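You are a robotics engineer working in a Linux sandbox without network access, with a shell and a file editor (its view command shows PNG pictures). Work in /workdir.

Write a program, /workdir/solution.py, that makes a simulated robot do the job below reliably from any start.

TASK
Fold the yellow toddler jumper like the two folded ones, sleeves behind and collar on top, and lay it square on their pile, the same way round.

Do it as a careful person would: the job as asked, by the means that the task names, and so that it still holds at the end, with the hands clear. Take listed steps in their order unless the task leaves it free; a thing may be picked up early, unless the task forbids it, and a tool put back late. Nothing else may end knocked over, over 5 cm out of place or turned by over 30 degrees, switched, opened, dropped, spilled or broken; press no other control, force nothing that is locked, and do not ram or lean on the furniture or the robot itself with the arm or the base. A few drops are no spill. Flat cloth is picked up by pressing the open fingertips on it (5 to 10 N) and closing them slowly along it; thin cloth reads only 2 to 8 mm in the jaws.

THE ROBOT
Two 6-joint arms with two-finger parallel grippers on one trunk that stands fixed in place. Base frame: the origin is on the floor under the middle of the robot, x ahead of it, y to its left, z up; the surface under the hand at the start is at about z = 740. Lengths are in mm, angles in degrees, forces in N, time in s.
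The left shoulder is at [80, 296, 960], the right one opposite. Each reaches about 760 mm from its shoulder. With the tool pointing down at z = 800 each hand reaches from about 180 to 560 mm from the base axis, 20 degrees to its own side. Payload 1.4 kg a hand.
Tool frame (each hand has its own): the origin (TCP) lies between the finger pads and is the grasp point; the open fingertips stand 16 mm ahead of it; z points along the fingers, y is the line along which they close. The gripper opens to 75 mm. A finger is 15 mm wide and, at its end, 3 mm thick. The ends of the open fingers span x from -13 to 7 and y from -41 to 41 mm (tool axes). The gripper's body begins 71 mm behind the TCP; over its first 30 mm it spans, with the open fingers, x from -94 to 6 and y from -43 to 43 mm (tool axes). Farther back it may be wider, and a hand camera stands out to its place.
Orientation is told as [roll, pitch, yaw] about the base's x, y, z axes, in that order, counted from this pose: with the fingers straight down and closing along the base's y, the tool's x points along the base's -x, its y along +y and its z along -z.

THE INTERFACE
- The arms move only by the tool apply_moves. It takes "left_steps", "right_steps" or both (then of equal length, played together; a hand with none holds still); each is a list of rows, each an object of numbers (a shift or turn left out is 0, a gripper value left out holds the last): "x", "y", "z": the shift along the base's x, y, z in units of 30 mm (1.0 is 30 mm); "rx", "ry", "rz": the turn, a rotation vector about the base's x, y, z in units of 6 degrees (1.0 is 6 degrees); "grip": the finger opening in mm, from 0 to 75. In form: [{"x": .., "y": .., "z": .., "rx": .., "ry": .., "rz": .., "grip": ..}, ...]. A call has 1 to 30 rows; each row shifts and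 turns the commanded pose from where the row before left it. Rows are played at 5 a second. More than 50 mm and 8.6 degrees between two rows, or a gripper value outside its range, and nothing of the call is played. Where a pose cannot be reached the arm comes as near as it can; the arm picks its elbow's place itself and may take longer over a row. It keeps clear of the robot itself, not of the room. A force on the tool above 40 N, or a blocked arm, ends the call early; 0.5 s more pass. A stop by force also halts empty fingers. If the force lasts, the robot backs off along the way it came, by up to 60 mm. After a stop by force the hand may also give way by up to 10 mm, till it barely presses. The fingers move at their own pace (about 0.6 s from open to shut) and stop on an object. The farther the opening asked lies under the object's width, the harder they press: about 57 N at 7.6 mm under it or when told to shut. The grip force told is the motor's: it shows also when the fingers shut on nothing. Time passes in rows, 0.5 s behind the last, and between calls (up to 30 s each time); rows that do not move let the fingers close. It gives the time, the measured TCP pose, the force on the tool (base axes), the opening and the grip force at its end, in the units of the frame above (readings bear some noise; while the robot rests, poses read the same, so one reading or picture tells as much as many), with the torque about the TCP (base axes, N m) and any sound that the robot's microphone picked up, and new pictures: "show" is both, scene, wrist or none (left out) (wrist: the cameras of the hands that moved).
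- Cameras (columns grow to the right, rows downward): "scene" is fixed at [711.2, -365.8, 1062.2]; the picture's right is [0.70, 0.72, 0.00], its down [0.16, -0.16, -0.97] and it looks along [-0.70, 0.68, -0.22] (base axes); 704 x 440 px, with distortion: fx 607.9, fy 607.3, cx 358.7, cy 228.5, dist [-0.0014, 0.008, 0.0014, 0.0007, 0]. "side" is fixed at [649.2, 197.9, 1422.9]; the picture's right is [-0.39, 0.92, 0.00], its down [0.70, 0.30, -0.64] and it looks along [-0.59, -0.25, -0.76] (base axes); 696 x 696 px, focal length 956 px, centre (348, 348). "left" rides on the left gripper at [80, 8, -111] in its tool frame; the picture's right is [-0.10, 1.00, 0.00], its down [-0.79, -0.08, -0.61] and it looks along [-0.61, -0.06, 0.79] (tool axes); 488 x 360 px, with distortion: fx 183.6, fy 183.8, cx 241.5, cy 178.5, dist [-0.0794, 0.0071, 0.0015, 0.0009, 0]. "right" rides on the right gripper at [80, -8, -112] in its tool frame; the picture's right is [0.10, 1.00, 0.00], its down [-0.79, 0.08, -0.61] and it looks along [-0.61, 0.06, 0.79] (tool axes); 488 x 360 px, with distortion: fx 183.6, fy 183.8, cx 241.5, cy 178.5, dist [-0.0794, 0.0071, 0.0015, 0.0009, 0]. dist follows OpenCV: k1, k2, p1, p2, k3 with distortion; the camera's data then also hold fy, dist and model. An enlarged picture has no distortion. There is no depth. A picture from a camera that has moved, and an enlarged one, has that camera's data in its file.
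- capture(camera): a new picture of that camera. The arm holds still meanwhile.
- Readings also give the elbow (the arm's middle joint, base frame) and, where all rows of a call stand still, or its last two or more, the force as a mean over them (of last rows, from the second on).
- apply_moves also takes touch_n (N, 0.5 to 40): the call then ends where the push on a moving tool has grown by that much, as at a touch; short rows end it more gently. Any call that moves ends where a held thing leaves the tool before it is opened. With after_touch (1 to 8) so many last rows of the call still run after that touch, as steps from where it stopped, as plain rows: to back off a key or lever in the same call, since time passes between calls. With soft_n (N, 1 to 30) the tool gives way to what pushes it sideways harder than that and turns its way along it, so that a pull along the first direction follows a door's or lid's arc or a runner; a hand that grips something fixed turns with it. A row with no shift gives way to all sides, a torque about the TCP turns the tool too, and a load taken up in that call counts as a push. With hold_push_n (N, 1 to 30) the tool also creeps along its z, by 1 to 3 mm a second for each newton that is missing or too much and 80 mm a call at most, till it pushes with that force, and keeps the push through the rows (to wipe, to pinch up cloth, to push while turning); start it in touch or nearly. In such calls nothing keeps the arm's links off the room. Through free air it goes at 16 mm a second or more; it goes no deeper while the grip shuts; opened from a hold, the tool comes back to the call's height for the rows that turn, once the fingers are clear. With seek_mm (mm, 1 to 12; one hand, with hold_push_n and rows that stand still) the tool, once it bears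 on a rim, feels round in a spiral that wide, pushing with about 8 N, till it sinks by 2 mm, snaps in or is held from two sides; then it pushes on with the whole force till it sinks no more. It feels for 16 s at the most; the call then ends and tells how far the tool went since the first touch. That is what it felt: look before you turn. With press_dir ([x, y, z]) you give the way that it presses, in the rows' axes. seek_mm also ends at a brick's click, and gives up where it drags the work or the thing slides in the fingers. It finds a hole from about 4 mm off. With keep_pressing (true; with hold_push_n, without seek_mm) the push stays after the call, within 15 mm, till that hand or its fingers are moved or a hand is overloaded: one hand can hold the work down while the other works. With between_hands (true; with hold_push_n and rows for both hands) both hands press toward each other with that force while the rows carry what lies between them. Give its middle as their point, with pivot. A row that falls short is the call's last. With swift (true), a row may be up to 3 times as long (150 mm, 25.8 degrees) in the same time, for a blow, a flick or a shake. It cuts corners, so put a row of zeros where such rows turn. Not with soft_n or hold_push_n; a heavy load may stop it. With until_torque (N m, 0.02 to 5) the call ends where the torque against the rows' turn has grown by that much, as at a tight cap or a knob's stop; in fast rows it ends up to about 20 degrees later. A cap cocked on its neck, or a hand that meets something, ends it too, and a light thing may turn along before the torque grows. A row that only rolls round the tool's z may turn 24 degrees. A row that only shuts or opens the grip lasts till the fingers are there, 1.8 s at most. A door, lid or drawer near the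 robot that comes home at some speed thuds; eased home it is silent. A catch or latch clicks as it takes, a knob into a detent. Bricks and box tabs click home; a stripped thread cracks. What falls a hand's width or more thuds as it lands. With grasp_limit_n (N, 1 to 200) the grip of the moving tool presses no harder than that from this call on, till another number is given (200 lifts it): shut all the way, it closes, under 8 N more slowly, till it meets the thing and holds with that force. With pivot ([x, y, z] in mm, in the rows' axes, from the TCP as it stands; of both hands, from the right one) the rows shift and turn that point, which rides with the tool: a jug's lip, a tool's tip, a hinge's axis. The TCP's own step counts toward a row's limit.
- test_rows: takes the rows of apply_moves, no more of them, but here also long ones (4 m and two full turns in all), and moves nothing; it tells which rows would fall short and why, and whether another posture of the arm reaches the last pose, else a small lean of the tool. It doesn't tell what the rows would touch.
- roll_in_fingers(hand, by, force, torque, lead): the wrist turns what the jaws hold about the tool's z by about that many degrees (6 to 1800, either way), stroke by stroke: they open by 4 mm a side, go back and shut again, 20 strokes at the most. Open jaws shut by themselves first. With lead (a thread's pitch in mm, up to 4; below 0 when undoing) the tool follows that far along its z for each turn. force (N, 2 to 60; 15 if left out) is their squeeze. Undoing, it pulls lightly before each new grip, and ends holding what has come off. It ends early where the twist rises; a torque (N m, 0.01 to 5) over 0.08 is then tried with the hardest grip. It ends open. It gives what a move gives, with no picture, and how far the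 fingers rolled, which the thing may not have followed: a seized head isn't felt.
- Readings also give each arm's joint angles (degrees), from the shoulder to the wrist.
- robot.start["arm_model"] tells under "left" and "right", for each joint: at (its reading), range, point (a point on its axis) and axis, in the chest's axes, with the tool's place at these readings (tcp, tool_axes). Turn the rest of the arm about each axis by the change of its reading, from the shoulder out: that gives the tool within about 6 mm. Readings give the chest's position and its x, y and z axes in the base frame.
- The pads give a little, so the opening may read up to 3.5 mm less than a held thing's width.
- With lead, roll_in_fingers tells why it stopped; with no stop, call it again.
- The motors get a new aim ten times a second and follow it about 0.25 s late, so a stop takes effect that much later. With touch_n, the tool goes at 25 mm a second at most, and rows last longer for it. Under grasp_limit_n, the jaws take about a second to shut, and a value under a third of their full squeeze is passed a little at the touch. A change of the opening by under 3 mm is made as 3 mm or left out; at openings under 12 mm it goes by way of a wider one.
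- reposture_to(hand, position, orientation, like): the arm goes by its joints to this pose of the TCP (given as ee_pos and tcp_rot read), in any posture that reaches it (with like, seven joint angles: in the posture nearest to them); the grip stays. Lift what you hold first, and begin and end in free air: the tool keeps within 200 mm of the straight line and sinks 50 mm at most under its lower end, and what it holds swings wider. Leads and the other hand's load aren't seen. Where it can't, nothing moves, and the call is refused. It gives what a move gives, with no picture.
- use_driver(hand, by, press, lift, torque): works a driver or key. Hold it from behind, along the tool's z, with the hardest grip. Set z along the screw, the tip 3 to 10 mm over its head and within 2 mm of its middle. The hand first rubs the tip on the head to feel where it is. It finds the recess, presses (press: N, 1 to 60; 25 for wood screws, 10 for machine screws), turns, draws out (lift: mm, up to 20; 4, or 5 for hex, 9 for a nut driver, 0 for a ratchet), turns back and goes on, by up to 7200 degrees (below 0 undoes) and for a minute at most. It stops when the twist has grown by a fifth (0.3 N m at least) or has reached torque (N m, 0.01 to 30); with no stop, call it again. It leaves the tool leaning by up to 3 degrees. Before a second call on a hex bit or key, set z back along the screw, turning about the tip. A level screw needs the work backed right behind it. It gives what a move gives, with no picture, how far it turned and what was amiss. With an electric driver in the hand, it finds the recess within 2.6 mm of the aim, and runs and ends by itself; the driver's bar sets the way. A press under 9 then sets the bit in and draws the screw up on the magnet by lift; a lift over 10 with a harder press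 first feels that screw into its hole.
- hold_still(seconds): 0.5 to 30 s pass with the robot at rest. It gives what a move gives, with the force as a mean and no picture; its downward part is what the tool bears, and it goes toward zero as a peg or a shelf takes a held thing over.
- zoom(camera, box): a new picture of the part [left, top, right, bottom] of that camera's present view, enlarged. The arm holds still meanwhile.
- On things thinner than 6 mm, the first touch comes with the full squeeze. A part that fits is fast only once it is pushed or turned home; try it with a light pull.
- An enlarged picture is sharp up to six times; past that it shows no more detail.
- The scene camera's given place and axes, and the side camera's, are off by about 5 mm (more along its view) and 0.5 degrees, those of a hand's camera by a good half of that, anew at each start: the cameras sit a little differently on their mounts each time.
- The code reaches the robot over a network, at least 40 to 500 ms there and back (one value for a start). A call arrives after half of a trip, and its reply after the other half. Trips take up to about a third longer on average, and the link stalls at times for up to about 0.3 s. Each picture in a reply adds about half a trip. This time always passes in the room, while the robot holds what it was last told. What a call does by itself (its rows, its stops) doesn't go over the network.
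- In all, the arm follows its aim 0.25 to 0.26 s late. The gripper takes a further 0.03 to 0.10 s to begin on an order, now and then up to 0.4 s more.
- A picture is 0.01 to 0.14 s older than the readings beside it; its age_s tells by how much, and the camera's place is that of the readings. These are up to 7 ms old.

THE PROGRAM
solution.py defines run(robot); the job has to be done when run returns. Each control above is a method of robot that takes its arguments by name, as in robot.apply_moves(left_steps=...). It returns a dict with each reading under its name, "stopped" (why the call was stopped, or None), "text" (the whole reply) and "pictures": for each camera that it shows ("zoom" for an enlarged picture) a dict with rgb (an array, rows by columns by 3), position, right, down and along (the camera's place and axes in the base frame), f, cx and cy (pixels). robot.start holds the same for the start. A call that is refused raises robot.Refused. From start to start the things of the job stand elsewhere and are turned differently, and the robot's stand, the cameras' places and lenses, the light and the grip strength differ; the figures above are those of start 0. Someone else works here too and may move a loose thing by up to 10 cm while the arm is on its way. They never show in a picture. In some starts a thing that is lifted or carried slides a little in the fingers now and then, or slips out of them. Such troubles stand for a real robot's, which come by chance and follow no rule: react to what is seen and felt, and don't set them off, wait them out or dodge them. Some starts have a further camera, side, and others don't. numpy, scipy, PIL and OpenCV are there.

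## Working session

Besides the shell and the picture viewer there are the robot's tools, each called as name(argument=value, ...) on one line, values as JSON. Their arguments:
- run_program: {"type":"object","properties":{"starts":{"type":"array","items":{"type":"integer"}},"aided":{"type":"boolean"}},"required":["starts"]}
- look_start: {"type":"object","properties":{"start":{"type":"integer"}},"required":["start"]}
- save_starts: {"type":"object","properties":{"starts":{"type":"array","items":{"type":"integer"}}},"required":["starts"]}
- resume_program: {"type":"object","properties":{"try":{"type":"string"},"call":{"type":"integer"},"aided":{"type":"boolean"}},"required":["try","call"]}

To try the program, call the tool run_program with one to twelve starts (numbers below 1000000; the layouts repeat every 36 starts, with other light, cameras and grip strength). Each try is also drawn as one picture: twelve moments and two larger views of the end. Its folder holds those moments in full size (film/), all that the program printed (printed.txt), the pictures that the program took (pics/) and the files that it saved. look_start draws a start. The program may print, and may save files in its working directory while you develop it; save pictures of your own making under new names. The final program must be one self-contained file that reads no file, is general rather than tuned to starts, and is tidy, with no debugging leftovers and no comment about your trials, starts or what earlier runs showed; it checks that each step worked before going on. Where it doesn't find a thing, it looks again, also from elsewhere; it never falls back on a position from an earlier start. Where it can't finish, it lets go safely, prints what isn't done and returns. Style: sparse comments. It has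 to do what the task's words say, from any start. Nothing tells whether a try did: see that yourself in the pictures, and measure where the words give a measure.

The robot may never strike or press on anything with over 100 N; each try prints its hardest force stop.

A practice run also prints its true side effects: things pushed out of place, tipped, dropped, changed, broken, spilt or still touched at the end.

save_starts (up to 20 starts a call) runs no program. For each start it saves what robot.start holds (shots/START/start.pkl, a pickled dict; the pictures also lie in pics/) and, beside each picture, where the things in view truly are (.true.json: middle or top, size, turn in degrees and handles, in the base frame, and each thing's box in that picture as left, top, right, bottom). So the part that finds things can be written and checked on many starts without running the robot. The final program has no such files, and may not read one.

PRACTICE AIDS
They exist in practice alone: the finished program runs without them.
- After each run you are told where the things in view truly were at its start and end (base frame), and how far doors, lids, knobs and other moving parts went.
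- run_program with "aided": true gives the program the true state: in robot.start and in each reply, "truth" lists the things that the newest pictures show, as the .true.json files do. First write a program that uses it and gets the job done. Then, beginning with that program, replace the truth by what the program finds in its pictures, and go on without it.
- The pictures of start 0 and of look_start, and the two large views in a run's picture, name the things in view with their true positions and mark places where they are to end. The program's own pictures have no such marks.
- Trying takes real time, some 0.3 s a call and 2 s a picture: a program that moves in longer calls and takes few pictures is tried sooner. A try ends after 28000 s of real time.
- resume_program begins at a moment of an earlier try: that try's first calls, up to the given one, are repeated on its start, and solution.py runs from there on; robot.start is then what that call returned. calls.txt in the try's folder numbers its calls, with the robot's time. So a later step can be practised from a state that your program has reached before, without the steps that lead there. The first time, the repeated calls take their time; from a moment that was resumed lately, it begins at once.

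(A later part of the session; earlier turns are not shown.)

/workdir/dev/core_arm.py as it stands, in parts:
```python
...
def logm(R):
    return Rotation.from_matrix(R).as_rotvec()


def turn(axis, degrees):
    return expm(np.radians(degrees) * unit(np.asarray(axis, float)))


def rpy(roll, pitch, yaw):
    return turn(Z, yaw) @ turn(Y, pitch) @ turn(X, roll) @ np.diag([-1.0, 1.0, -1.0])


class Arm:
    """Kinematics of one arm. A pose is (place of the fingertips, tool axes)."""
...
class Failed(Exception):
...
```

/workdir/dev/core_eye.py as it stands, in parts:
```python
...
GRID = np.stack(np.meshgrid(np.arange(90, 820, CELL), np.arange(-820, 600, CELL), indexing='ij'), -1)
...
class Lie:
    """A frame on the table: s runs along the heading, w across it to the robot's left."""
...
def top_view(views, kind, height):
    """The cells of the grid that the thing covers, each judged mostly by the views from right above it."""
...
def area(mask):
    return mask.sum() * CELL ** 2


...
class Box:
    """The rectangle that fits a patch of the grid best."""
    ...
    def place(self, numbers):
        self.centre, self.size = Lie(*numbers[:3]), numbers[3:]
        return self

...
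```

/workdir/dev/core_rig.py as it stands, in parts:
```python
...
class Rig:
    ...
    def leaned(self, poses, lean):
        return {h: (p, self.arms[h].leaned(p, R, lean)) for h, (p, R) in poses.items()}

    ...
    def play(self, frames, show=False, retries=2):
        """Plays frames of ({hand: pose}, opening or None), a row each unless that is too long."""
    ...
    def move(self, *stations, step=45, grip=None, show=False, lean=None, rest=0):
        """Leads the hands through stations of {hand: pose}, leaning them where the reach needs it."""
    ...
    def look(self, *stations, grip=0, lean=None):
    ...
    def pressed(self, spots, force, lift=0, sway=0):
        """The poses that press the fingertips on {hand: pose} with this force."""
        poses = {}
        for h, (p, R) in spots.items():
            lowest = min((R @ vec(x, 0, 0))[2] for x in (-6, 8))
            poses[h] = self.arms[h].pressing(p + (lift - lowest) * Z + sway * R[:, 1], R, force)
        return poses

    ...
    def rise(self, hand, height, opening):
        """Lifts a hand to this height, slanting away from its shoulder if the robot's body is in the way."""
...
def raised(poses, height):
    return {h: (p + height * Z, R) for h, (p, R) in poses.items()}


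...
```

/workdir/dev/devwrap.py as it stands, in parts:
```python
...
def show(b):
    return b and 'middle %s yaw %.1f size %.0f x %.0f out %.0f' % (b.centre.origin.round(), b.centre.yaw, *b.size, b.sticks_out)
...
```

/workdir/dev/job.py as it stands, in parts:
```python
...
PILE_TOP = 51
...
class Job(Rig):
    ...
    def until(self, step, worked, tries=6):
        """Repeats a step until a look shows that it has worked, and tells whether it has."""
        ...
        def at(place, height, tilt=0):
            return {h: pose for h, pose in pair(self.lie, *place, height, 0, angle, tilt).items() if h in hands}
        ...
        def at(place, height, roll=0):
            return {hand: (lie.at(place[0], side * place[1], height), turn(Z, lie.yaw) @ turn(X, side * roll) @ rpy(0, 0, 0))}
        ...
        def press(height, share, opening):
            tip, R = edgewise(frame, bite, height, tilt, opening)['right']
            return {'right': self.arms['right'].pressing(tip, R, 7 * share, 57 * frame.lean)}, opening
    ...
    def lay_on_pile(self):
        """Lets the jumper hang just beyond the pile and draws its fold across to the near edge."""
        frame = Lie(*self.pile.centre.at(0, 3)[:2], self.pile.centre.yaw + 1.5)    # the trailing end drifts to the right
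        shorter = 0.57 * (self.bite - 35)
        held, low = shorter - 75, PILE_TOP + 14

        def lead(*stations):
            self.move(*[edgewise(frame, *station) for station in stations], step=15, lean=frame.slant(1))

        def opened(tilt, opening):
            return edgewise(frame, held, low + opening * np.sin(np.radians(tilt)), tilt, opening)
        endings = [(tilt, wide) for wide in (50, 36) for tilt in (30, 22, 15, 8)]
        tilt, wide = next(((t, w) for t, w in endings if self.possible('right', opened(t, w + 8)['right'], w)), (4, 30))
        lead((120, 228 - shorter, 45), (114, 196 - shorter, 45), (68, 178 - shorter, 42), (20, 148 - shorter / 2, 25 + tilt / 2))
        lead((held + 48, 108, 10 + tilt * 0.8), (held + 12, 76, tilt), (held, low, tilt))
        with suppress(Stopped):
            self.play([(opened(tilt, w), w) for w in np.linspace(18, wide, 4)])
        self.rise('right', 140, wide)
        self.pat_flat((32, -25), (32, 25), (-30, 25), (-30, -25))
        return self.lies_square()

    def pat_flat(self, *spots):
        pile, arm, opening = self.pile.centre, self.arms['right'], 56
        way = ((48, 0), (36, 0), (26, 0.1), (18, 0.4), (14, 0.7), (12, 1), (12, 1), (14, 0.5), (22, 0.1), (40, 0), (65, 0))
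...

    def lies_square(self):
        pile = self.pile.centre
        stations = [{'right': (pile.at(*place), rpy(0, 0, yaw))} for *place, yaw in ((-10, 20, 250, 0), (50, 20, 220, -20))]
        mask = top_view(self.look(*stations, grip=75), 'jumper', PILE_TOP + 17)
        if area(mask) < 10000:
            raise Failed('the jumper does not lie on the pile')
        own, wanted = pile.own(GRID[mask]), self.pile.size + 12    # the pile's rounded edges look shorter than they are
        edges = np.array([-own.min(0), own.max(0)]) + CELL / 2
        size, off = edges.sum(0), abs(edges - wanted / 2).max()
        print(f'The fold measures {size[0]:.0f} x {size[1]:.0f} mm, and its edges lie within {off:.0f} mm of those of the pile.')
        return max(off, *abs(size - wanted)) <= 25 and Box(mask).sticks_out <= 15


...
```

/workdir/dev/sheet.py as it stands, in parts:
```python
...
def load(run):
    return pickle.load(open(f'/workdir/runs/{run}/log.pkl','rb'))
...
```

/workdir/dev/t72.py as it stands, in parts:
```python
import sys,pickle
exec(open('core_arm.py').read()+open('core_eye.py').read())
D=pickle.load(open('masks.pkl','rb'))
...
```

View /workdir/runs/048_start548/seq.png

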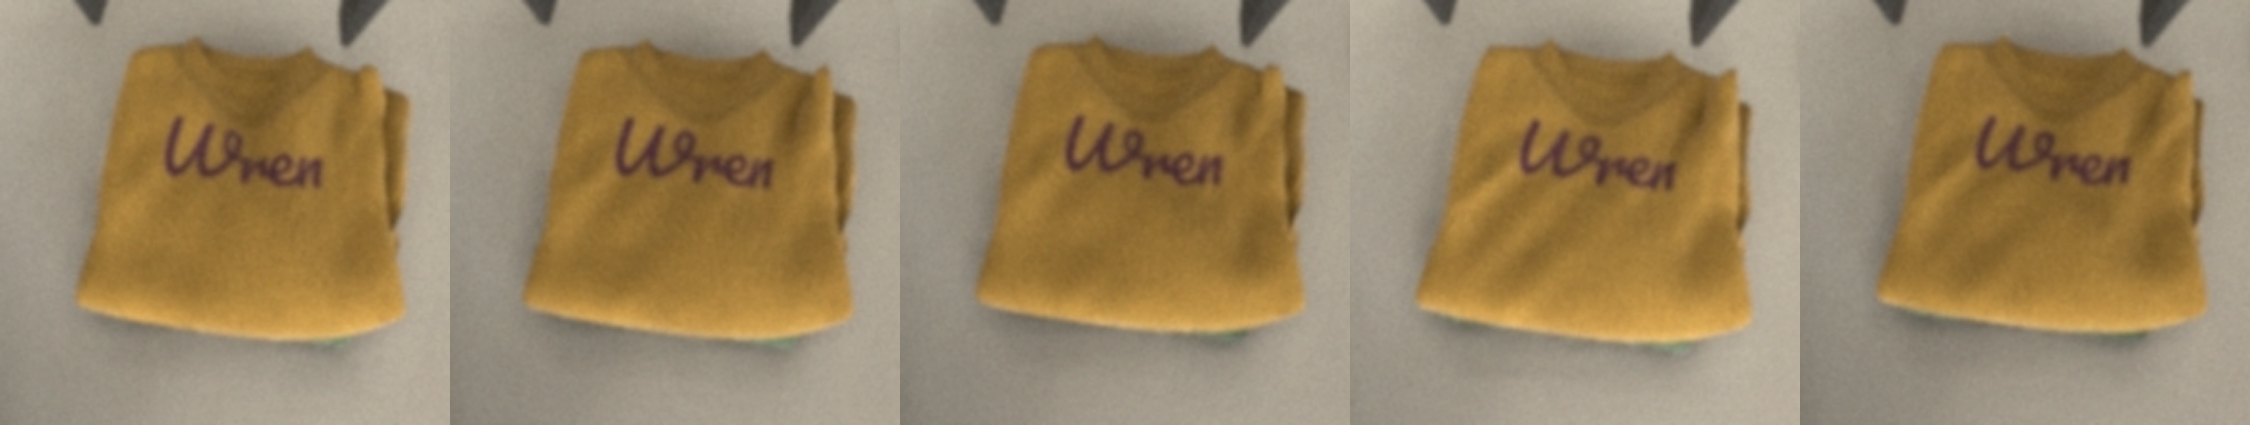

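```bash
cd /workdir/dev; python3 - <<'EOF'
s=open('job.py').read()
s=s.replace("""        self.pat_flat((32, -25), (32, 25), (-30, 25), (-30, -25))
        return self.lies_square()
""","""        self.pat_flat((32, -25), (32, 25), (-30, 25), (-30, -25))
        if not self.is_even(11):
            self.until(self.even_up, self.is_even, 2)
        return self.lies_square()
""")
a=s.index("    def lies_square(self):"); b=s.index("        own, wanted = pile.own(GRID[mask])")
s=s[:a]+'''    def is_even(self, slack=7):
        """Maps the jumper on the pile, and tells whether its collar lies in the middle."""
        pile = self.pile.centre
        stations = [{'right': (pile.at(*place), rpy(0, 0, yaw))} for *place, yaw in ((-10, 20, 250, 0), (50, 20, 220, -20))]
        self.mask = top_view(self.look(*stations, grip=75), 'jumper', PILE_TOP + 17)
        if area(self.mask) < 10000:
            raise Failed('the jumper does not lie on the pile')
        return abs(collar_offset(self.mask)) <= slack

    def even_up(self):
        """One finger draws the upper half over the lower one, while the other keeps the edge in place."""
        pile, side = self.pile.centre, -np.sign(collar_offset(self.mask))
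        edge = (side * pile.own(GRID[self.mask])[:, 1]).max()
        R = turn(Z, pile.yaw) @ turn(X, -14 * side) @ rpy(0, 0, 0)
        spots = self.leaned({'right': (pile.at(43, side * max(edge - 27, 82), PILE_TOP), R)}, pile.lean)
        self.move(raised(spots, 70), grip=70, lean=pile.lean)
        self.press(spots, 70, 4, pile.lean)
        with suppress(Dropped):
            self.play([(self.pressed(spots, 4), opening) for opening in np.linspace(61, 24, 5)])
        with suppress(Dropped):
            self.play([(self.pressed(spots, force, lift), w) for force, lift, w in ((2, 0, 24), (0, 0, 24), (0, 10, 32), (0, 25, 32))])
        self.rise('right', 160, 32)
        self.pat_flat((32, 25 * side))

    def lies_square(self):
'''+s[b:]
s=s.replace("own, wanted = pile.own(GRID[mask]), self.pile.size + 12","own, wanted = self.pile.centre.own(GRID[self.mask]), self.pile.size + 12").replace("<= 25 and Box(mask).sticks_out <= 15","<= 25 and Box(self.mask).sticks_out <= 15")
open('job.py','w').write(s)
e=open('core_eye.py').read()
open('core_eye_043.py','w').write(e)
e=e.rstrip('\n')+'''


def collar_offset(mask):
    """How far to the left of the middle the folded jumper's collar lies; 0 if its two tips do not show."""
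    own, across = Box(mask).centre.own(GRID[mask]), np.arange(-80, 81)
    far = np.array([own[abs(own[:, 1] - w) < 2, 0].max(initial=0) for w in across])
    peaks = ndimage.maximum_filter1d(far - ndimage.grey_opening(far, 25, mode='nearest'), 3)
    height, middle = max((min(peaks[i - half], peaks[i + half]), across[i]) for i in range(55, 106) for half in range(35, 46))
    shoulders = own[own[:, 0] > 20, 1]
    return middle - 3 - (shoulders.min() + shoulders.max()) / 2 if height > 3.5 else 0


'''
open('core_eye.py','w').write(e)
EOF
tail -c 200 core_eye_043.py | cat -A | tail -4; cat > t73.py <<'EOF'
import sys,pickle
exec(open('core_arm.py').read()+open('core_eye.py').read()+open('core_rig.py').read())
D=pickle.load(open('masks.pkl','rb')); out=[]
for run,d in sorted(D.items()):
    if not d or 'pile' not in d or area(d['pile'])<10000: continue
    c=collar_offset(d['pile']); out.append('%s_%s %3.0f%s'%(run[:3],run[9:],c,'*' if abs(c)>11 else '?' if c==0 else ' '))
for i in range(0,len(out),12): print(' '.join(out[i:i+12]))
st=pickle.load(open('../shots/548/start.pkl','rb')); arm=Arm(st['arm_model']['right'],np.array(st['chest position']))
for x in (280,302,352,402,430):
    row=[]
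    for y in (-454,-504,-554,-604):
        pile=Lie(x,y,1)
        for side in (1,-1):
            R=turn(Z,1)@turn(X,-14*side)@rpy(0,0,0)
            try: row.append('%2.0f'%np.degrees(np.linalg.norm(logm(arm.leaned(pile.at(43,side*82,51),R,pile.lean)@R.T))))
            except Failed: row.append('--')
    print(x,row)
EOF
python3 t73.py
```

```text
, if these views show the whole of it."""$
    mask = top_view(views, 'pile', 40)$
    box = Box(mask) if area(mask) > 15000 else None$
    return box if box and abs(box.size - 172).max() < 18 else None$
033_130  -7  033_131   1  033_132  18* 033_133   0? 033_134  -4  033_136  -2  033_137  -3  033_138   6  033_140  -6  033_141   0? 033_142  -8  033_143   6 
034_144 -19* 034_145   0? 034_146   5  034_147  -2  034_148   4  034_149   0? 034_150   1  034_151   2  034_153   1  034_154  -5  034_172  -2  034_176  -9 
035_155   2  035_156  -3  035_157  -1  035_158   7  035_159   8  035_160   7  035_161  -2  035_162   0? 035_163   6  035_164   5  035_180  -2  035_186   1 
036_165  -6  036_166   0  036_167  -1  036_168   8  036_169   3  036_170  -8  036_173  14* 036_174  -3  036_175  -3  036_177   0? 036_178   0? 036_179   8 
037_504   4  037_505   3  037_506  -1  037_507  -1  037_508 -10  037_509  -2  037_510  -4  037_511  11  037_512  -2  037_513  -5  037_514   4  037_515  -1 
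040_516  -5  040_517   3  040_518 -11* 040_519   2  040_520  -1  040_521 -10  040_522  -5  040_523   0  040_524  -6  040_525  -4  040_526   1  040_527  -4 
042_528 -19* 042_529   0? 042_530  12* 042_531  -5  042_532  -5  042_533   6  042_534   4  042_535  -1  042_536  -6  042_537  -4  042_538  -3  042_539   0?
044_540  -3  044_541  -3  044_542   9  044_543   6  044_544   7  044_545  -4  044_546 -15* 044_547   6  044_548  14* 044_549   0? 044_550   8  044_551   2 
280 [' 0', ' 0', ' 0', ' 0', ' 0', ' 0', ' 0', '12']
302 [' 0', ' 0', ' 0', ' 0', ' 0', ' 1', ' 0', '16']
352 [' 0', ' 0', ' 0', ' 0', ' 0', '11', ' 0', '26']
402 [' 0', ' 2', ' 0', '10', ' 0', '21', ' 0', '36']
430 [' 0', ' 7', ' 0', '16', ' 0', '27', ' 0', '42']
```

```bash
cd /workdir/dev; ls -t | head -30; cat final.sh; wc -l core_arm.py core_eye.py core_rig.py job.py; cat job.py
```

```text
t73.py
core_eye.py
core_eye_043.py
job.py
job_043.py
t72.py
y1.py
rs2.py
reg.pkl
t71.py
masks.pkl
sol_043.py
t70.py
t69.py
t68.py
t67.py
t66.py
sol_041.py
t65.py
t64.py
job_040.py
sol_040.py
vary.py
vary_039.py
devwrap.py
core_rig.py
t63.py
t62.py
t61.py
#!/bin/sh
cd /workdir/dev; cat core_arm.py core_eye.py core_rig.py job.py > ../solution.py
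  132 core_arm.py
  240 core_eye.py
  177 core_rig.py
  405 job.py
  954 total


WORK = Lie(264, -35, 12)    # where the jumper is folded; turned so that the right wrist can take the finished fold
FOLD = 81                   # half the width between the side folds, which spread a little later
PILE_TOP = 51


def arc(flat):
    """Stations of a half circle that is flattened to this share at its top: (degrees, along, up)."""
    for a in (25, 55, 90, 125, 155, 180):
        k = 1 - (1 - flat) * np.sin(np.radians(a))
        yield a, k * np.cos(np.radians(a)), k * np.sin(np.radians(a))


def edgewise(frame, s, height, tilt, opening=0):
    """The right hand with its far finger's long edge level across this frame, at s."""
    R = turn(Z, frame.yaw) @ turn(Y, -tilt) @ turn(X, 38) @ rpy(0, 0, -90)
    return {'right': (frame.at(s, 57, height) - opening / 2 * R[:, 1], R)}


def parked(hand):
    return {hand: (vec(330, SIDE[hand] * 285, TABLE + 170), rpy(0, 0, -SIDE[hand] * 10))}


class Job(Rig):
    def __init__(self, robot):
        super().__init__(robot)
        self.misses, self.swings = 0, dict.fromkeys(SIDE, 0)

    def survey(self, height):
        """Maps the jumper from above; height is that of its edges over the table."""
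        stations = [pair(BASE, *a) for a in ((330, 125, 205), (455, 200, 190), (505, 115, 150, -14, 40))]
        views = self.look(*stations[::1 if self.aim['left'][0][0] < 440 else -1])
        self.mask, self.height = top_view(views, 'jumper', height), height
        if area(self.mask) < 15000:
            views += self.look(*[pair(BASE, 430, 250, 260, 0, yaw) for yaw in (-40, 40)])
            self.mask = top_view(views, 'jumper', height)
        if area(self.mask) < 15000:
            raise Failed('the jumper is not to be seen')
        return views

    def refit(self, height, slack):
        """Maps the jumper again, and follows it if it has shifted by more than the slack."""
        self.survey(height)
        lie, miss = fit_body(self.mask, self.lie.heading)
        if miss > 6:
            raise Failed('the jumper lies rumpled')
        if np.linalg.norm(lie.at(0, 130) - self.lie.at(0, 130)) + 2 * abs(lie.heading - self.lie.heading) > slack:
            self.lie = lie

    def edge(self, hand, s, span=7):
        """How far the jumper reaches out on this hand's side, about s below the collar's top."""
        own = self.lie.own(GRID[self.mask])
        return (SIDE[hand] * own[abs(own[:, 0] - s) < span, 1]).max(initial=0)

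    def widest(self, hand, first, last):
        return max((self.edge(hand, s), s) for s in range(first, last + 1, 5))

    def bump(self, hand):
        """The highest bump on the lower half of this hand's side: its height and its place."""
        along = np.arange(100, 350, 5)
        edges = np.array([self.edge(hand, s, 4) for s in along])
        heights = (edges - ndimage.grey_opening(edges, 15, mode='nearest')) * (along > 190) * (along < 325)
        crest = heights >= heights.max() - 5
        return heights.max(), vec(along[crest].mean(), edges[crest].max())

    def approach(self, poses, opening, lean):
        """Goes to these poses over the jumper and makes sure that its edges there still lie as mapped."""
        views = self.look({**parked('left'), **parked('right'), **poses}, grip=opening, lean=lean)
        points = edge_points(views, 'jumper', self.height)
        points = points[cKDTree([p[:2] for p, _ in poses.values()]).query(points)[0] < 190]
        if len(points) >= 10 and np.median(cKDTree(rim_of(self.mask)).query(points)[0]) > 16:
            raise Stopped('the jumper has moved')

    def take(self, spots, opening, force, lean):
        spots = self.leaned(spots, lean)
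        self.approach(raised(spots, 70), opening, lean)
        harder, self.misses = min(self.misses, 2), self.misses + 1
        if not self.pinch(spots, opening, force + harder, lean):
            raise Stopped('the fingers closed on nothing')
        self.misses = 0

    def until(self, step, worked, tries=6):
        """Repeats a step until a look shows that it has worked, and tells whether it has."""
        for _ in range(tries):
            try:
                step()
            except Stopped as stop:
                print(f'{step.__name__} was cut short: {stop}')
                self.set_down()
            if worked():
                return True
        return False

    def find_jumper(self):
        """Finds the spread jumper, and the errors of arms and cameras from its outline."""
        for _ in range(3):
            views = self.survey(2)
            line = Lie(0, np.clip(GRID[self.mask][:, 1].mean(), -50, 50), 0)
            views += self.look(*[pair(line, *a) for a in (
                (365, 135, 160, -30, 0), (280, 200, 100, 10, -30), (400, 200, 100, -30, 45),
                (400, 170, 100, 0, 90), (540, 125, 150, -40, 90), (600, 120, 110, -40, 0))])
            middle = GRID[top_view(views, 'jumper', 2)].mean(0)
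            lie = fit_lie(edge_points(views, 'jumper', 4), Lie(*middle + (185, 0), 180))
            self.lie, miss = calibrate(views, lie, list(self.arms.values()))
            self.mask, self.first_views = top_view(views, 'jumper', 2), views
            if miss < 2.5:
                return True
        return False

    def outspread(self):
        return [h for h in SIDE if self.edge(h, 240, 60) > 295]

    def sleeves_in(self):
        """Turns each outspread sleeve over, so that it lies along the side."""
        hands, spot, crease_top, angle = self.outspread(), vec(236, 355), vec(44, 156), 23.5
        across = vec(-np.sin(np.radians(angle)), np.cos(np.radians(angle)))
        radius = (spot - crease_top) @ across - 14
        middle = spot - (radius + 14) * across

        def at(place, height, tilt=0):
            return {h: pose for h, pose in pair(self.lie, *place, height, 0, angle, tilt).items() if h in hands}
        self.take(at(spot, 1), 34, 6, -Y)
        self.move(*[at(middle + radius * along * across, 14 + radius * up, min(a / 5, 20)) for a, along, up in arc(0.85)], step=30)
        self.move(at(middle - (radius + 2) * across, 15, 20), grip=34)
        last = middle - (radius + 12) * across
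        self.move(at(last, 22, 20), at(last - (10, 0), 50, 20), at(last - (70, 0), 100), step=30)

    def sleeves_are_in(self):
        self.refit(4, 25)
        return not self.outspread()

    def turn_over(self):
        """Lifts the jumper by its shoulders and lays it down toward the robot, on its face."""
        s, w = 49, 134
        self.take(pair(self.lie, s, w, 1, -38, 65), 36, 6, -Y)
        x, y = self.lie.at(s, 0)[:2]
        self.lie, taut = WORK, w + 3
        rising = ((25, 80), (90, 190), (130, 300), (130, 390))
        self.move(*[pair(Lie(0, y, 0), min(x + dx, 710), taut, z, -40, 65) for dx, z in rising], step=35, lean=-Y)

        def lead(*stations, **options):
            self.move(*[pair(WORK, s, taut, *rest) for s, *rest in stations], lean=WORK.lean, **options)
        lead((425, 395, -40, 65, -52), (445, 385, -40, 65, -54), step=25, rest=5)
        lead((445, 360, -40, 65, -51), (405, 325, -40, 65, -38), (320, 270, -40, 65, -14), (205, 175, -40, 65), (125, 85, -33, 75), step=25)
        lead((65, 30, -25, 88), (45, 12, -25, 88), step=25)
        lead((44, 13, -25, 88), grip=30)
        lead((30, 13, -25, 88), (13, 22, -25, 88), (20, 80, -25, 88), step=15)    # strokes the collar flat

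    def is_turned_over(self):
        self.refit(5, 0)
        return abs(self.lie.heading) < 90

    def buckled(self):
        """The sides whose sleeve lies so close to the body that it stands up at the armpit."""
        return [h for h in SIDE if self.widest(h, 160, 180)[0] < 199]

    def stroke_sleeves(self):
        for hand in self.buckled():
            edge, s = self.widest(hand, 160, 215)
            places = np.linspace((s + 6, edge - 13), (s + 14, edge + np.clip(203 - edge, 9, 25)), 7)
            way = [self.leaned({hand: pair(self.lie, *place, 2)[hand]}, self.lie.lean) for place in places]
            self.approach(raised(way[0], 70), 0, self.lie.lean)
            self.stroke(way, 4, self.lie.lean)

    def sleeves_are_flat(self):
        self.refit(5, 25)
        return not self.buckled()

    def turn_in(self, hand, s, edge, back, over=0):
        """Turns the edge at (s, edge) over, that far back and onto cloth that high, and draws it on till the fold is in place."""
        side, lie, opening = SIDE[hand], self.lie, 32

        def at(place, height, roll=0):
            return {hand: (lie.at(place[0], side * place[1], height), turn(Z, lie.yaw) @ turn(X, side * roll) @ rpy(0, 0, 0))}
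        held, short, lean = vec(s, edge - 27), vec(s - back, 2 * FOLD + 46 - edge), lie.slant(side)
        self.take(at(held + (0, opening / 2), 1), opening, 6, lie.lean)
        middle, radius = (held + short) / 2, (held - short) / 2
        rise = min(0.88 * np.linalg.norm(radius), 34)
        stations = [at(middle + radius * along, 16 + (over + 10) * a / 180 + rise * np.sin(np.radians(a))) for a, along, _ in arc(0.85)]
        self.move(*stations[:-1], step=18, lean=lean)
        fold = lie.own(edge_points(self.look(stations[-1], grip=None, lean=lean), 'jumper', 8)) * (1, side)
        fold = fold[(abs(fold[:, 0] - max(s - 15, 80)) < 45) & (fold[:, 1] > 40), 1]
        excess = np.percentile(fold, 10) + 6 - FOLD if len(fold) > 4 else 14
        last = short - (0, 2 * np.clip(excess, 1, 30))
        self.move(at((short + last) / 2, over + 25, 10), at(last, over + 16, 20), step=18, lean=lean)
        self.move(at(last - (0, 2), over + 17, 20), grip=opening, lean=lean)
        self.move(at(last - (0, 20), over + 20, 20), at(last - (0, 40), over + 32, 20), at(last - (0, 20), 90), at((last[0], 120), 170),
                  step=40, lean=lean)

    def swing_cuff(self, hand):
        """Takes a cuff that stands out and swings it about the elbow, onto the back."""
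        spot, elbow = self.bump(hand)[1] + (6, -16), vec(170, 0)
        radius, first = np.linalg.norm(spot - elbow), np.arctan2(*(spot - elbow)[::-1])

        def at(angle, height):
            place = elbow + radius * vec(np.cos(angle), np.sin(angle))
            return {hand: pair(self.lie, *place, height, -35, 70)[hand]}
        self.take(at(first, 1), 34, 6, self.lie.lean)
        angles = np.linspace(first, np.arcsin(min((FOLD - 40) / radius, 1)), 4)
        self.move(*map(at, angles, (28, 32, 28, 20)), step=15, lean=self.lie.lean)
        self.let_go([hand], 30, vec(0, 15, 60))
        self.swings[hand] += 1

    def flaw(self, hand):
        """What still stands out on this hand's side: the whole side, the cuff, the shoulder or nothing."""
        if self.edge(hand, 170, 15) > 150:
            return 'side'
        if self.bump(hand)[0] > 8.5 + 5 * self.swings[hand]:
            return 'cuff'
        if self.edge(hand, 70, 45) > 122:
            return 'shoulder'
        return None

    def sides_in(self):
        """Turns the sides with the sleeves onto the back, or tucks in what still stands out."""
        for hand, over in zip(SIDE, (0, 7)):
            flaw = self.flaw(hand)
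            if flaw == 'side':
                edge, s = self.widest(hand, 160, 180)
                self.turn_in(hand, s, edge, 14, over)
            elif flaw == 'cuff':
                self.swing_cuff(hand)
            elif flaw == 'shoulder':
                edge, s = self.widest(hand, 30, 110)
                self.turn_in(hand, s, edge, 0)

    def sides_are_in(self):
        self.refit(8, 15)
        return not any(map(self.flaw, SIDE))

    def fold_sides(self):
        if self.buckled():
            self.until(self.stroke_sleeves, self.sleeves_are_flat, 2)
        return self.until(self.sides_in, self.sides_are_in) or 'side' not in map(self.flaw, SIDE)

    def fold_in_half(self):
        """Lays the shoulders beyond the hem and a little to the left: lifting by the fold draws them back."""
        frame, w, beyond, ends = Box(self.mask).centre, 65, 32, {'left': 11, 'right': -5}
        own = frame.own(GRID[self.mask])
        spots = {h: 15 + own[abs(own[:, 1] - side * w) < 4, 0].min() for h, side in SIDE.items()}
        hem = np.median([own[abs(own[:, 1] - v) < 4, 0].max() for v in range(-60, 61, 10)])
        line = (own[:, 0].min() + hem + beyond) / 2

        def at(a, along, up, base=8, tilt=0):
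            return {h: pair(frame, line - (line - s) * along, w + ends[h] * a / 180, base + a / 9 + (line - s) * up,
                            -33 - a / 26, 97 - a / 11, tilt)[h] for h, s in spots.items()}
        self.move(pair(frame, -120, 110, 120, -25, 70), grip=36)
        self.take(at(0, 1, 0, base=3, tilt=-7), 36, 7, frame.lean)
        self.move(*[at(*station) for station in arc(0.88)], step=25, lean=frame.lean)
        self.let_go(SIDE, 30, vec(0, 25, 70))

    def is_halved(self):
        self.survey(18)
        return Box(self.mask).size.max() < 260

    def find_pile(self):
        """Measures the pile from above, beginning where the first views showed it."""
        self.move(parked('left'))
        views = self.first_views
        for x, y in ((400, -400), (330, -600), (480, -550), (330, -450)):
            for _ in range(2):
                mask = top_view(views, 'pile', 42)
                if area(mask) < 3000:
                    break
                middle = GRID[mask].mean(0)
                views = self.look(*[{'right': (BASE.at(*middle + shift, z), rpy(0, 0, yaw))}
                                    for shift, z, yaw in (((-20, 20), 230, 0), ((-50, 50), 150, -30))])
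                self.pile = pile_in(views)
                if self.pile and np.linalg.norm(self.pile.centre.origin - middle) < 60:
                    return True
            views = self.look({'right': (BASE.at(x, y, 250), rpy(0, 0, -30))})
        return False

    def clamp_fold(self):
        """Shuts the fingers' long edges on the fold and lifts it, so that the jumper hangs flat."""
        self.bite = bite = self.bites.pop(0)
        packet, tilt, wide = Box(self.mask), 8, bite + 21
        frame = Lie(*packet.centre.at(-packet.size[0] / 2, 0)[:2], packet.centre.yaw + 4)

        def press(height, share, opening):
            tip, R = edgewise(frame, bite, height, tilt, opening)['right']
            return {'right': self.arms['right'].pressing(tip, R, 7 * share, 57 * frame.lean)}, opening
        self.move({**parked('left'), **edgewise(frame, bite, 120, tilt + 15, wide)}, grip=wide, lean=frame.lean)
        self.approach(edgewise(frame, bite, 60, tilt, wide), wide, frame.lean)
        self.play([press(z, share, wide) for z, share in ((42, 0), (32, 0), (23, 0.1), (16, 0.3), (13, 0.6), (12, 1), (12, 1))])
        with suppress(Dropped):
            self.play([press(12, 1, w) for w in (*np.linspace(wide, 13, 8)[1:], 0, 0, 0)])
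        if not 3 < self.state['right_grip_width'] < 15:
            self.play([press(12, 0.5, w) for w in (30, 45, wide)])
            self.move(edgewise(frame, bite, 70, tilt, wide), step=15, lean=frame.lean)
            raise Stopped('the fingers did not shut evenly on the fold')
        self.move(*[edgewise(frame, bite + s, *rest) for s, *rest in ((5, 45, 20), (40, 120, 35), (50, 250, 42))], step=25, lean=frame.lean)

    def is_picked_up(self):
        if not self.holds('right') and not self.is_halved():
            raise Failed('the jumper has come unfolded')
        return self.holds('right')

    def pick_up(self):
        self.bites = [45, 38, 45, 35]
        return self.until(self.clamp_fold, self.is_picked_up, len(self.bites))

    def carry_to_pile(self):
        """Takes the hanging jumper to the pile and makes sure that the pile is still there."""
        for _ in range(3):
            frame, lean = self.pile.centre, self.pile.centre.slant(1)
            self.move(edgewise(frame, 115, 255, 42), step=30, lean=lean)
            points = edge_points(self.look(edgewise(frame, 115, 255, 42), grip=None, lean=lean), 'pile', 40)
            if len(points) > 20 and np.percentile(abs(self.pile.beyond(points)), 80) < 12:
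                return self.holds('right')
            self.pile = pile_in(self.look(*[edgewise(frame, s, 340, 25) for s in (130, 30)], grip=None, lean=lean)) or self.pile
        raise Failed('the pile is not to be seen')

    def lay_on_pile(self):
        """Lets the jumper hang just beyond the pile and draws its fold across to the near edge."""
        frame = Lie(*self.pile.centre.at(0, 3)[:2], self.pile.centre.yaw + 1.5)    # the trailing end drifts to the right
        shorter = 0.57 * (self.bite - 35)
        held, low = shorter - 75, PILE_TOP + 14

        def lead(*stations):
            self.move(*[edgewise(frame, *station) for station in stations], step=15, lean=frame.slant(1))

        def opened(tilt, opening):
            return edgewise(frame, held, low + opening * np.sin(np.radians(tilt)), tilt, opening)
        endings = [(tilt, wide) for wide in (50, 36) for tilt in (30, 22, 15, 8)]
        tilt, wide = next(((t, w) for t, w in endings if self.possible('right', opened(t, w + 8)['right'], w)), (4, 30))
        lead((120, 228 - shorter, 45), (114, 196 - shorter, 45), (68, 178 - shorter, 42), (20, 148 - shorter / 2, 25 + tilt / 2))
        lead((held + 48, 108, 10 + tilt * 0.8), (held + 12, 76, tilt), (held, low, tilt))
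        with suppress(Stopped):
            self.play([(opened(tilt, w), w) for w in np.linspace(18, wide, 4)])
        self.rise('right', 140, wide)
        self.pat_flat((32, -25), (32, 25), (-30, 25), (-30, -25))
        if not self.is_even(11):
            self.until(self.even_up, self.is_even, 2)
        return self.lies_square()

    def pat_flat(self, *spots):
        pile, arm, opening = self.pile.centre, self.arms['right'], 56
        way = ((48, 0), (36, 0), (26, 0.1), (18, 0.4), (14, 0.7), (12, 1), (12, 1), (14, 0.5), (22, 0.1), (40, 0), (65, 0))
        for spot in spots:
            frames = [Lie(*pile.at(*spot)[:2], pile.yaw - twist) for twist in (0, 20, 40)]
            for frame in frames:
                tip, R = edgewise(frame, opening / 2, PILE_TOP, 0, opening)['right']
                if all(arm.reaches(tip + z * Z, R) for z in (5, 65)) and self.possible('right', (tip + 65 * Z - 8 * X, R), opening):
                    try:
                        self.move({'right': (tip + 65 * Z, R)}, grip=opening, lean=frame.slant(1))
                        self.play([({'right': arm.pressing(tip + z * Z, R, 8 * share, 57 * frame.lean)}, opening) for z, share in way])
                    except Failed:
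                        self.rise('right', 140, opening)
                    break
        self.rise('right', 160, opening)

    def is_even(self, slack=7):
        """Maps the jumper on the pile, and tells whether its collar lies in the middle."""
        pile = self.pile.centre
        stations = [{'right': (pile.at(*place), rpy(0, 0, yaw))} for *place, yaw in ((-10, 20, 250, 0), (50, 20, 220, -20))]
        self.mask = top_view(self.look(*stations, grip=75), 'jumper', PILE_TOP + 17)
        if area(self.mask) < 10000:
            raise Failed('the jumper does not lie on the pile')
        return abs(collar_offset(self.mask)) <= slack

    def even_up(self):
        """One finger draws the upper half over the lower one, while the other keeps the edge in place."""
        pile, side = self.pile.centre, -np.sign(collar_offset(self.mask))
        edge = (side * pile.own(GRID[self.mask])[:, 1]).max()
        R = turn(Z, pile.yaw) @ turn(X, -14 * side) @ rpy(0, 0, 0)
        spots = self.leaned({'right': (pile.at(43, side * max(edge - 27, 82), PILE_TOP), R)}, pile.lean)
        self.move(raised(spots, 70), grip=70, lean=pile.lean)
        self.press(spots, 70, 4, pile.lean)
        with suppress(Dropped):
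            self.play([(self.pressed(spots, 4), opening) for opening in np.linspace(61, 24, 5)])
        with suppress(Dropped):
            self.play([(self.pressed(spots, force, lift), w) for force, lift, w in ((2, 0, 24), (0, 0, 24), (0, 10, 32), (0, 25, 32))])
        self.rise('right', 160, 32)
        self.pat_flat((32, 25 * side))

    def lies_square(self):
        own, wanted = self.pile.centre.own(GRID[self.mask]), self.pile.size + 12    # the pile's rounded edges look shorter than they are
        edges = np.array([-own.min(0), own.max(0)]) + CELL / 2
        size, off = edges.sum(0), abs(edges - wanted / 2).max()
        print(f'The fold measures {size[0]:.0f} x {size[1]:.0f} mm, and its edges lie within {off:.0f} mm of those of the pile.')
        return max(off, *abs(size - wanted)) <= 25 and Box(self.mask).sticks_out <= 15


def run(robot):
    job = Job(robot)
    stages = [('finding the spread jumper', job.find_jumper),
              ('turning the sleeves in', lambda: job.until(job.sleeves_in, job.sleeves_are_in)),
              ('turning the jumper over', lambda: job.until(job.turn_over, job.is_turned_over)),
              ('folding the sides back', job.fold_sides),
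              ('folding it in half', lambda: job.until(job.fold_in_half, job.is_halved)),
              ('finding the pile', job.find_pile),
              ('picking it up', job.pick_up),
              ('carrying it to the pile', job.carry_to_pile),
              ('laying it square on the pile', job.lay_on_pile)]
    for n, (name, stage) in enumerate(stages):
        try:
            if not stage():
                raise Failed(f'{name} did not work')
        except (Failed, ValueError, robot.Refused) as failure:
            job.set_down()
            print(f'Gave up: {failure}. Not done:', '; '.join(name for name, _ in stages[n:]))
            return
    print('The jumper lies folded on the pile.')
```

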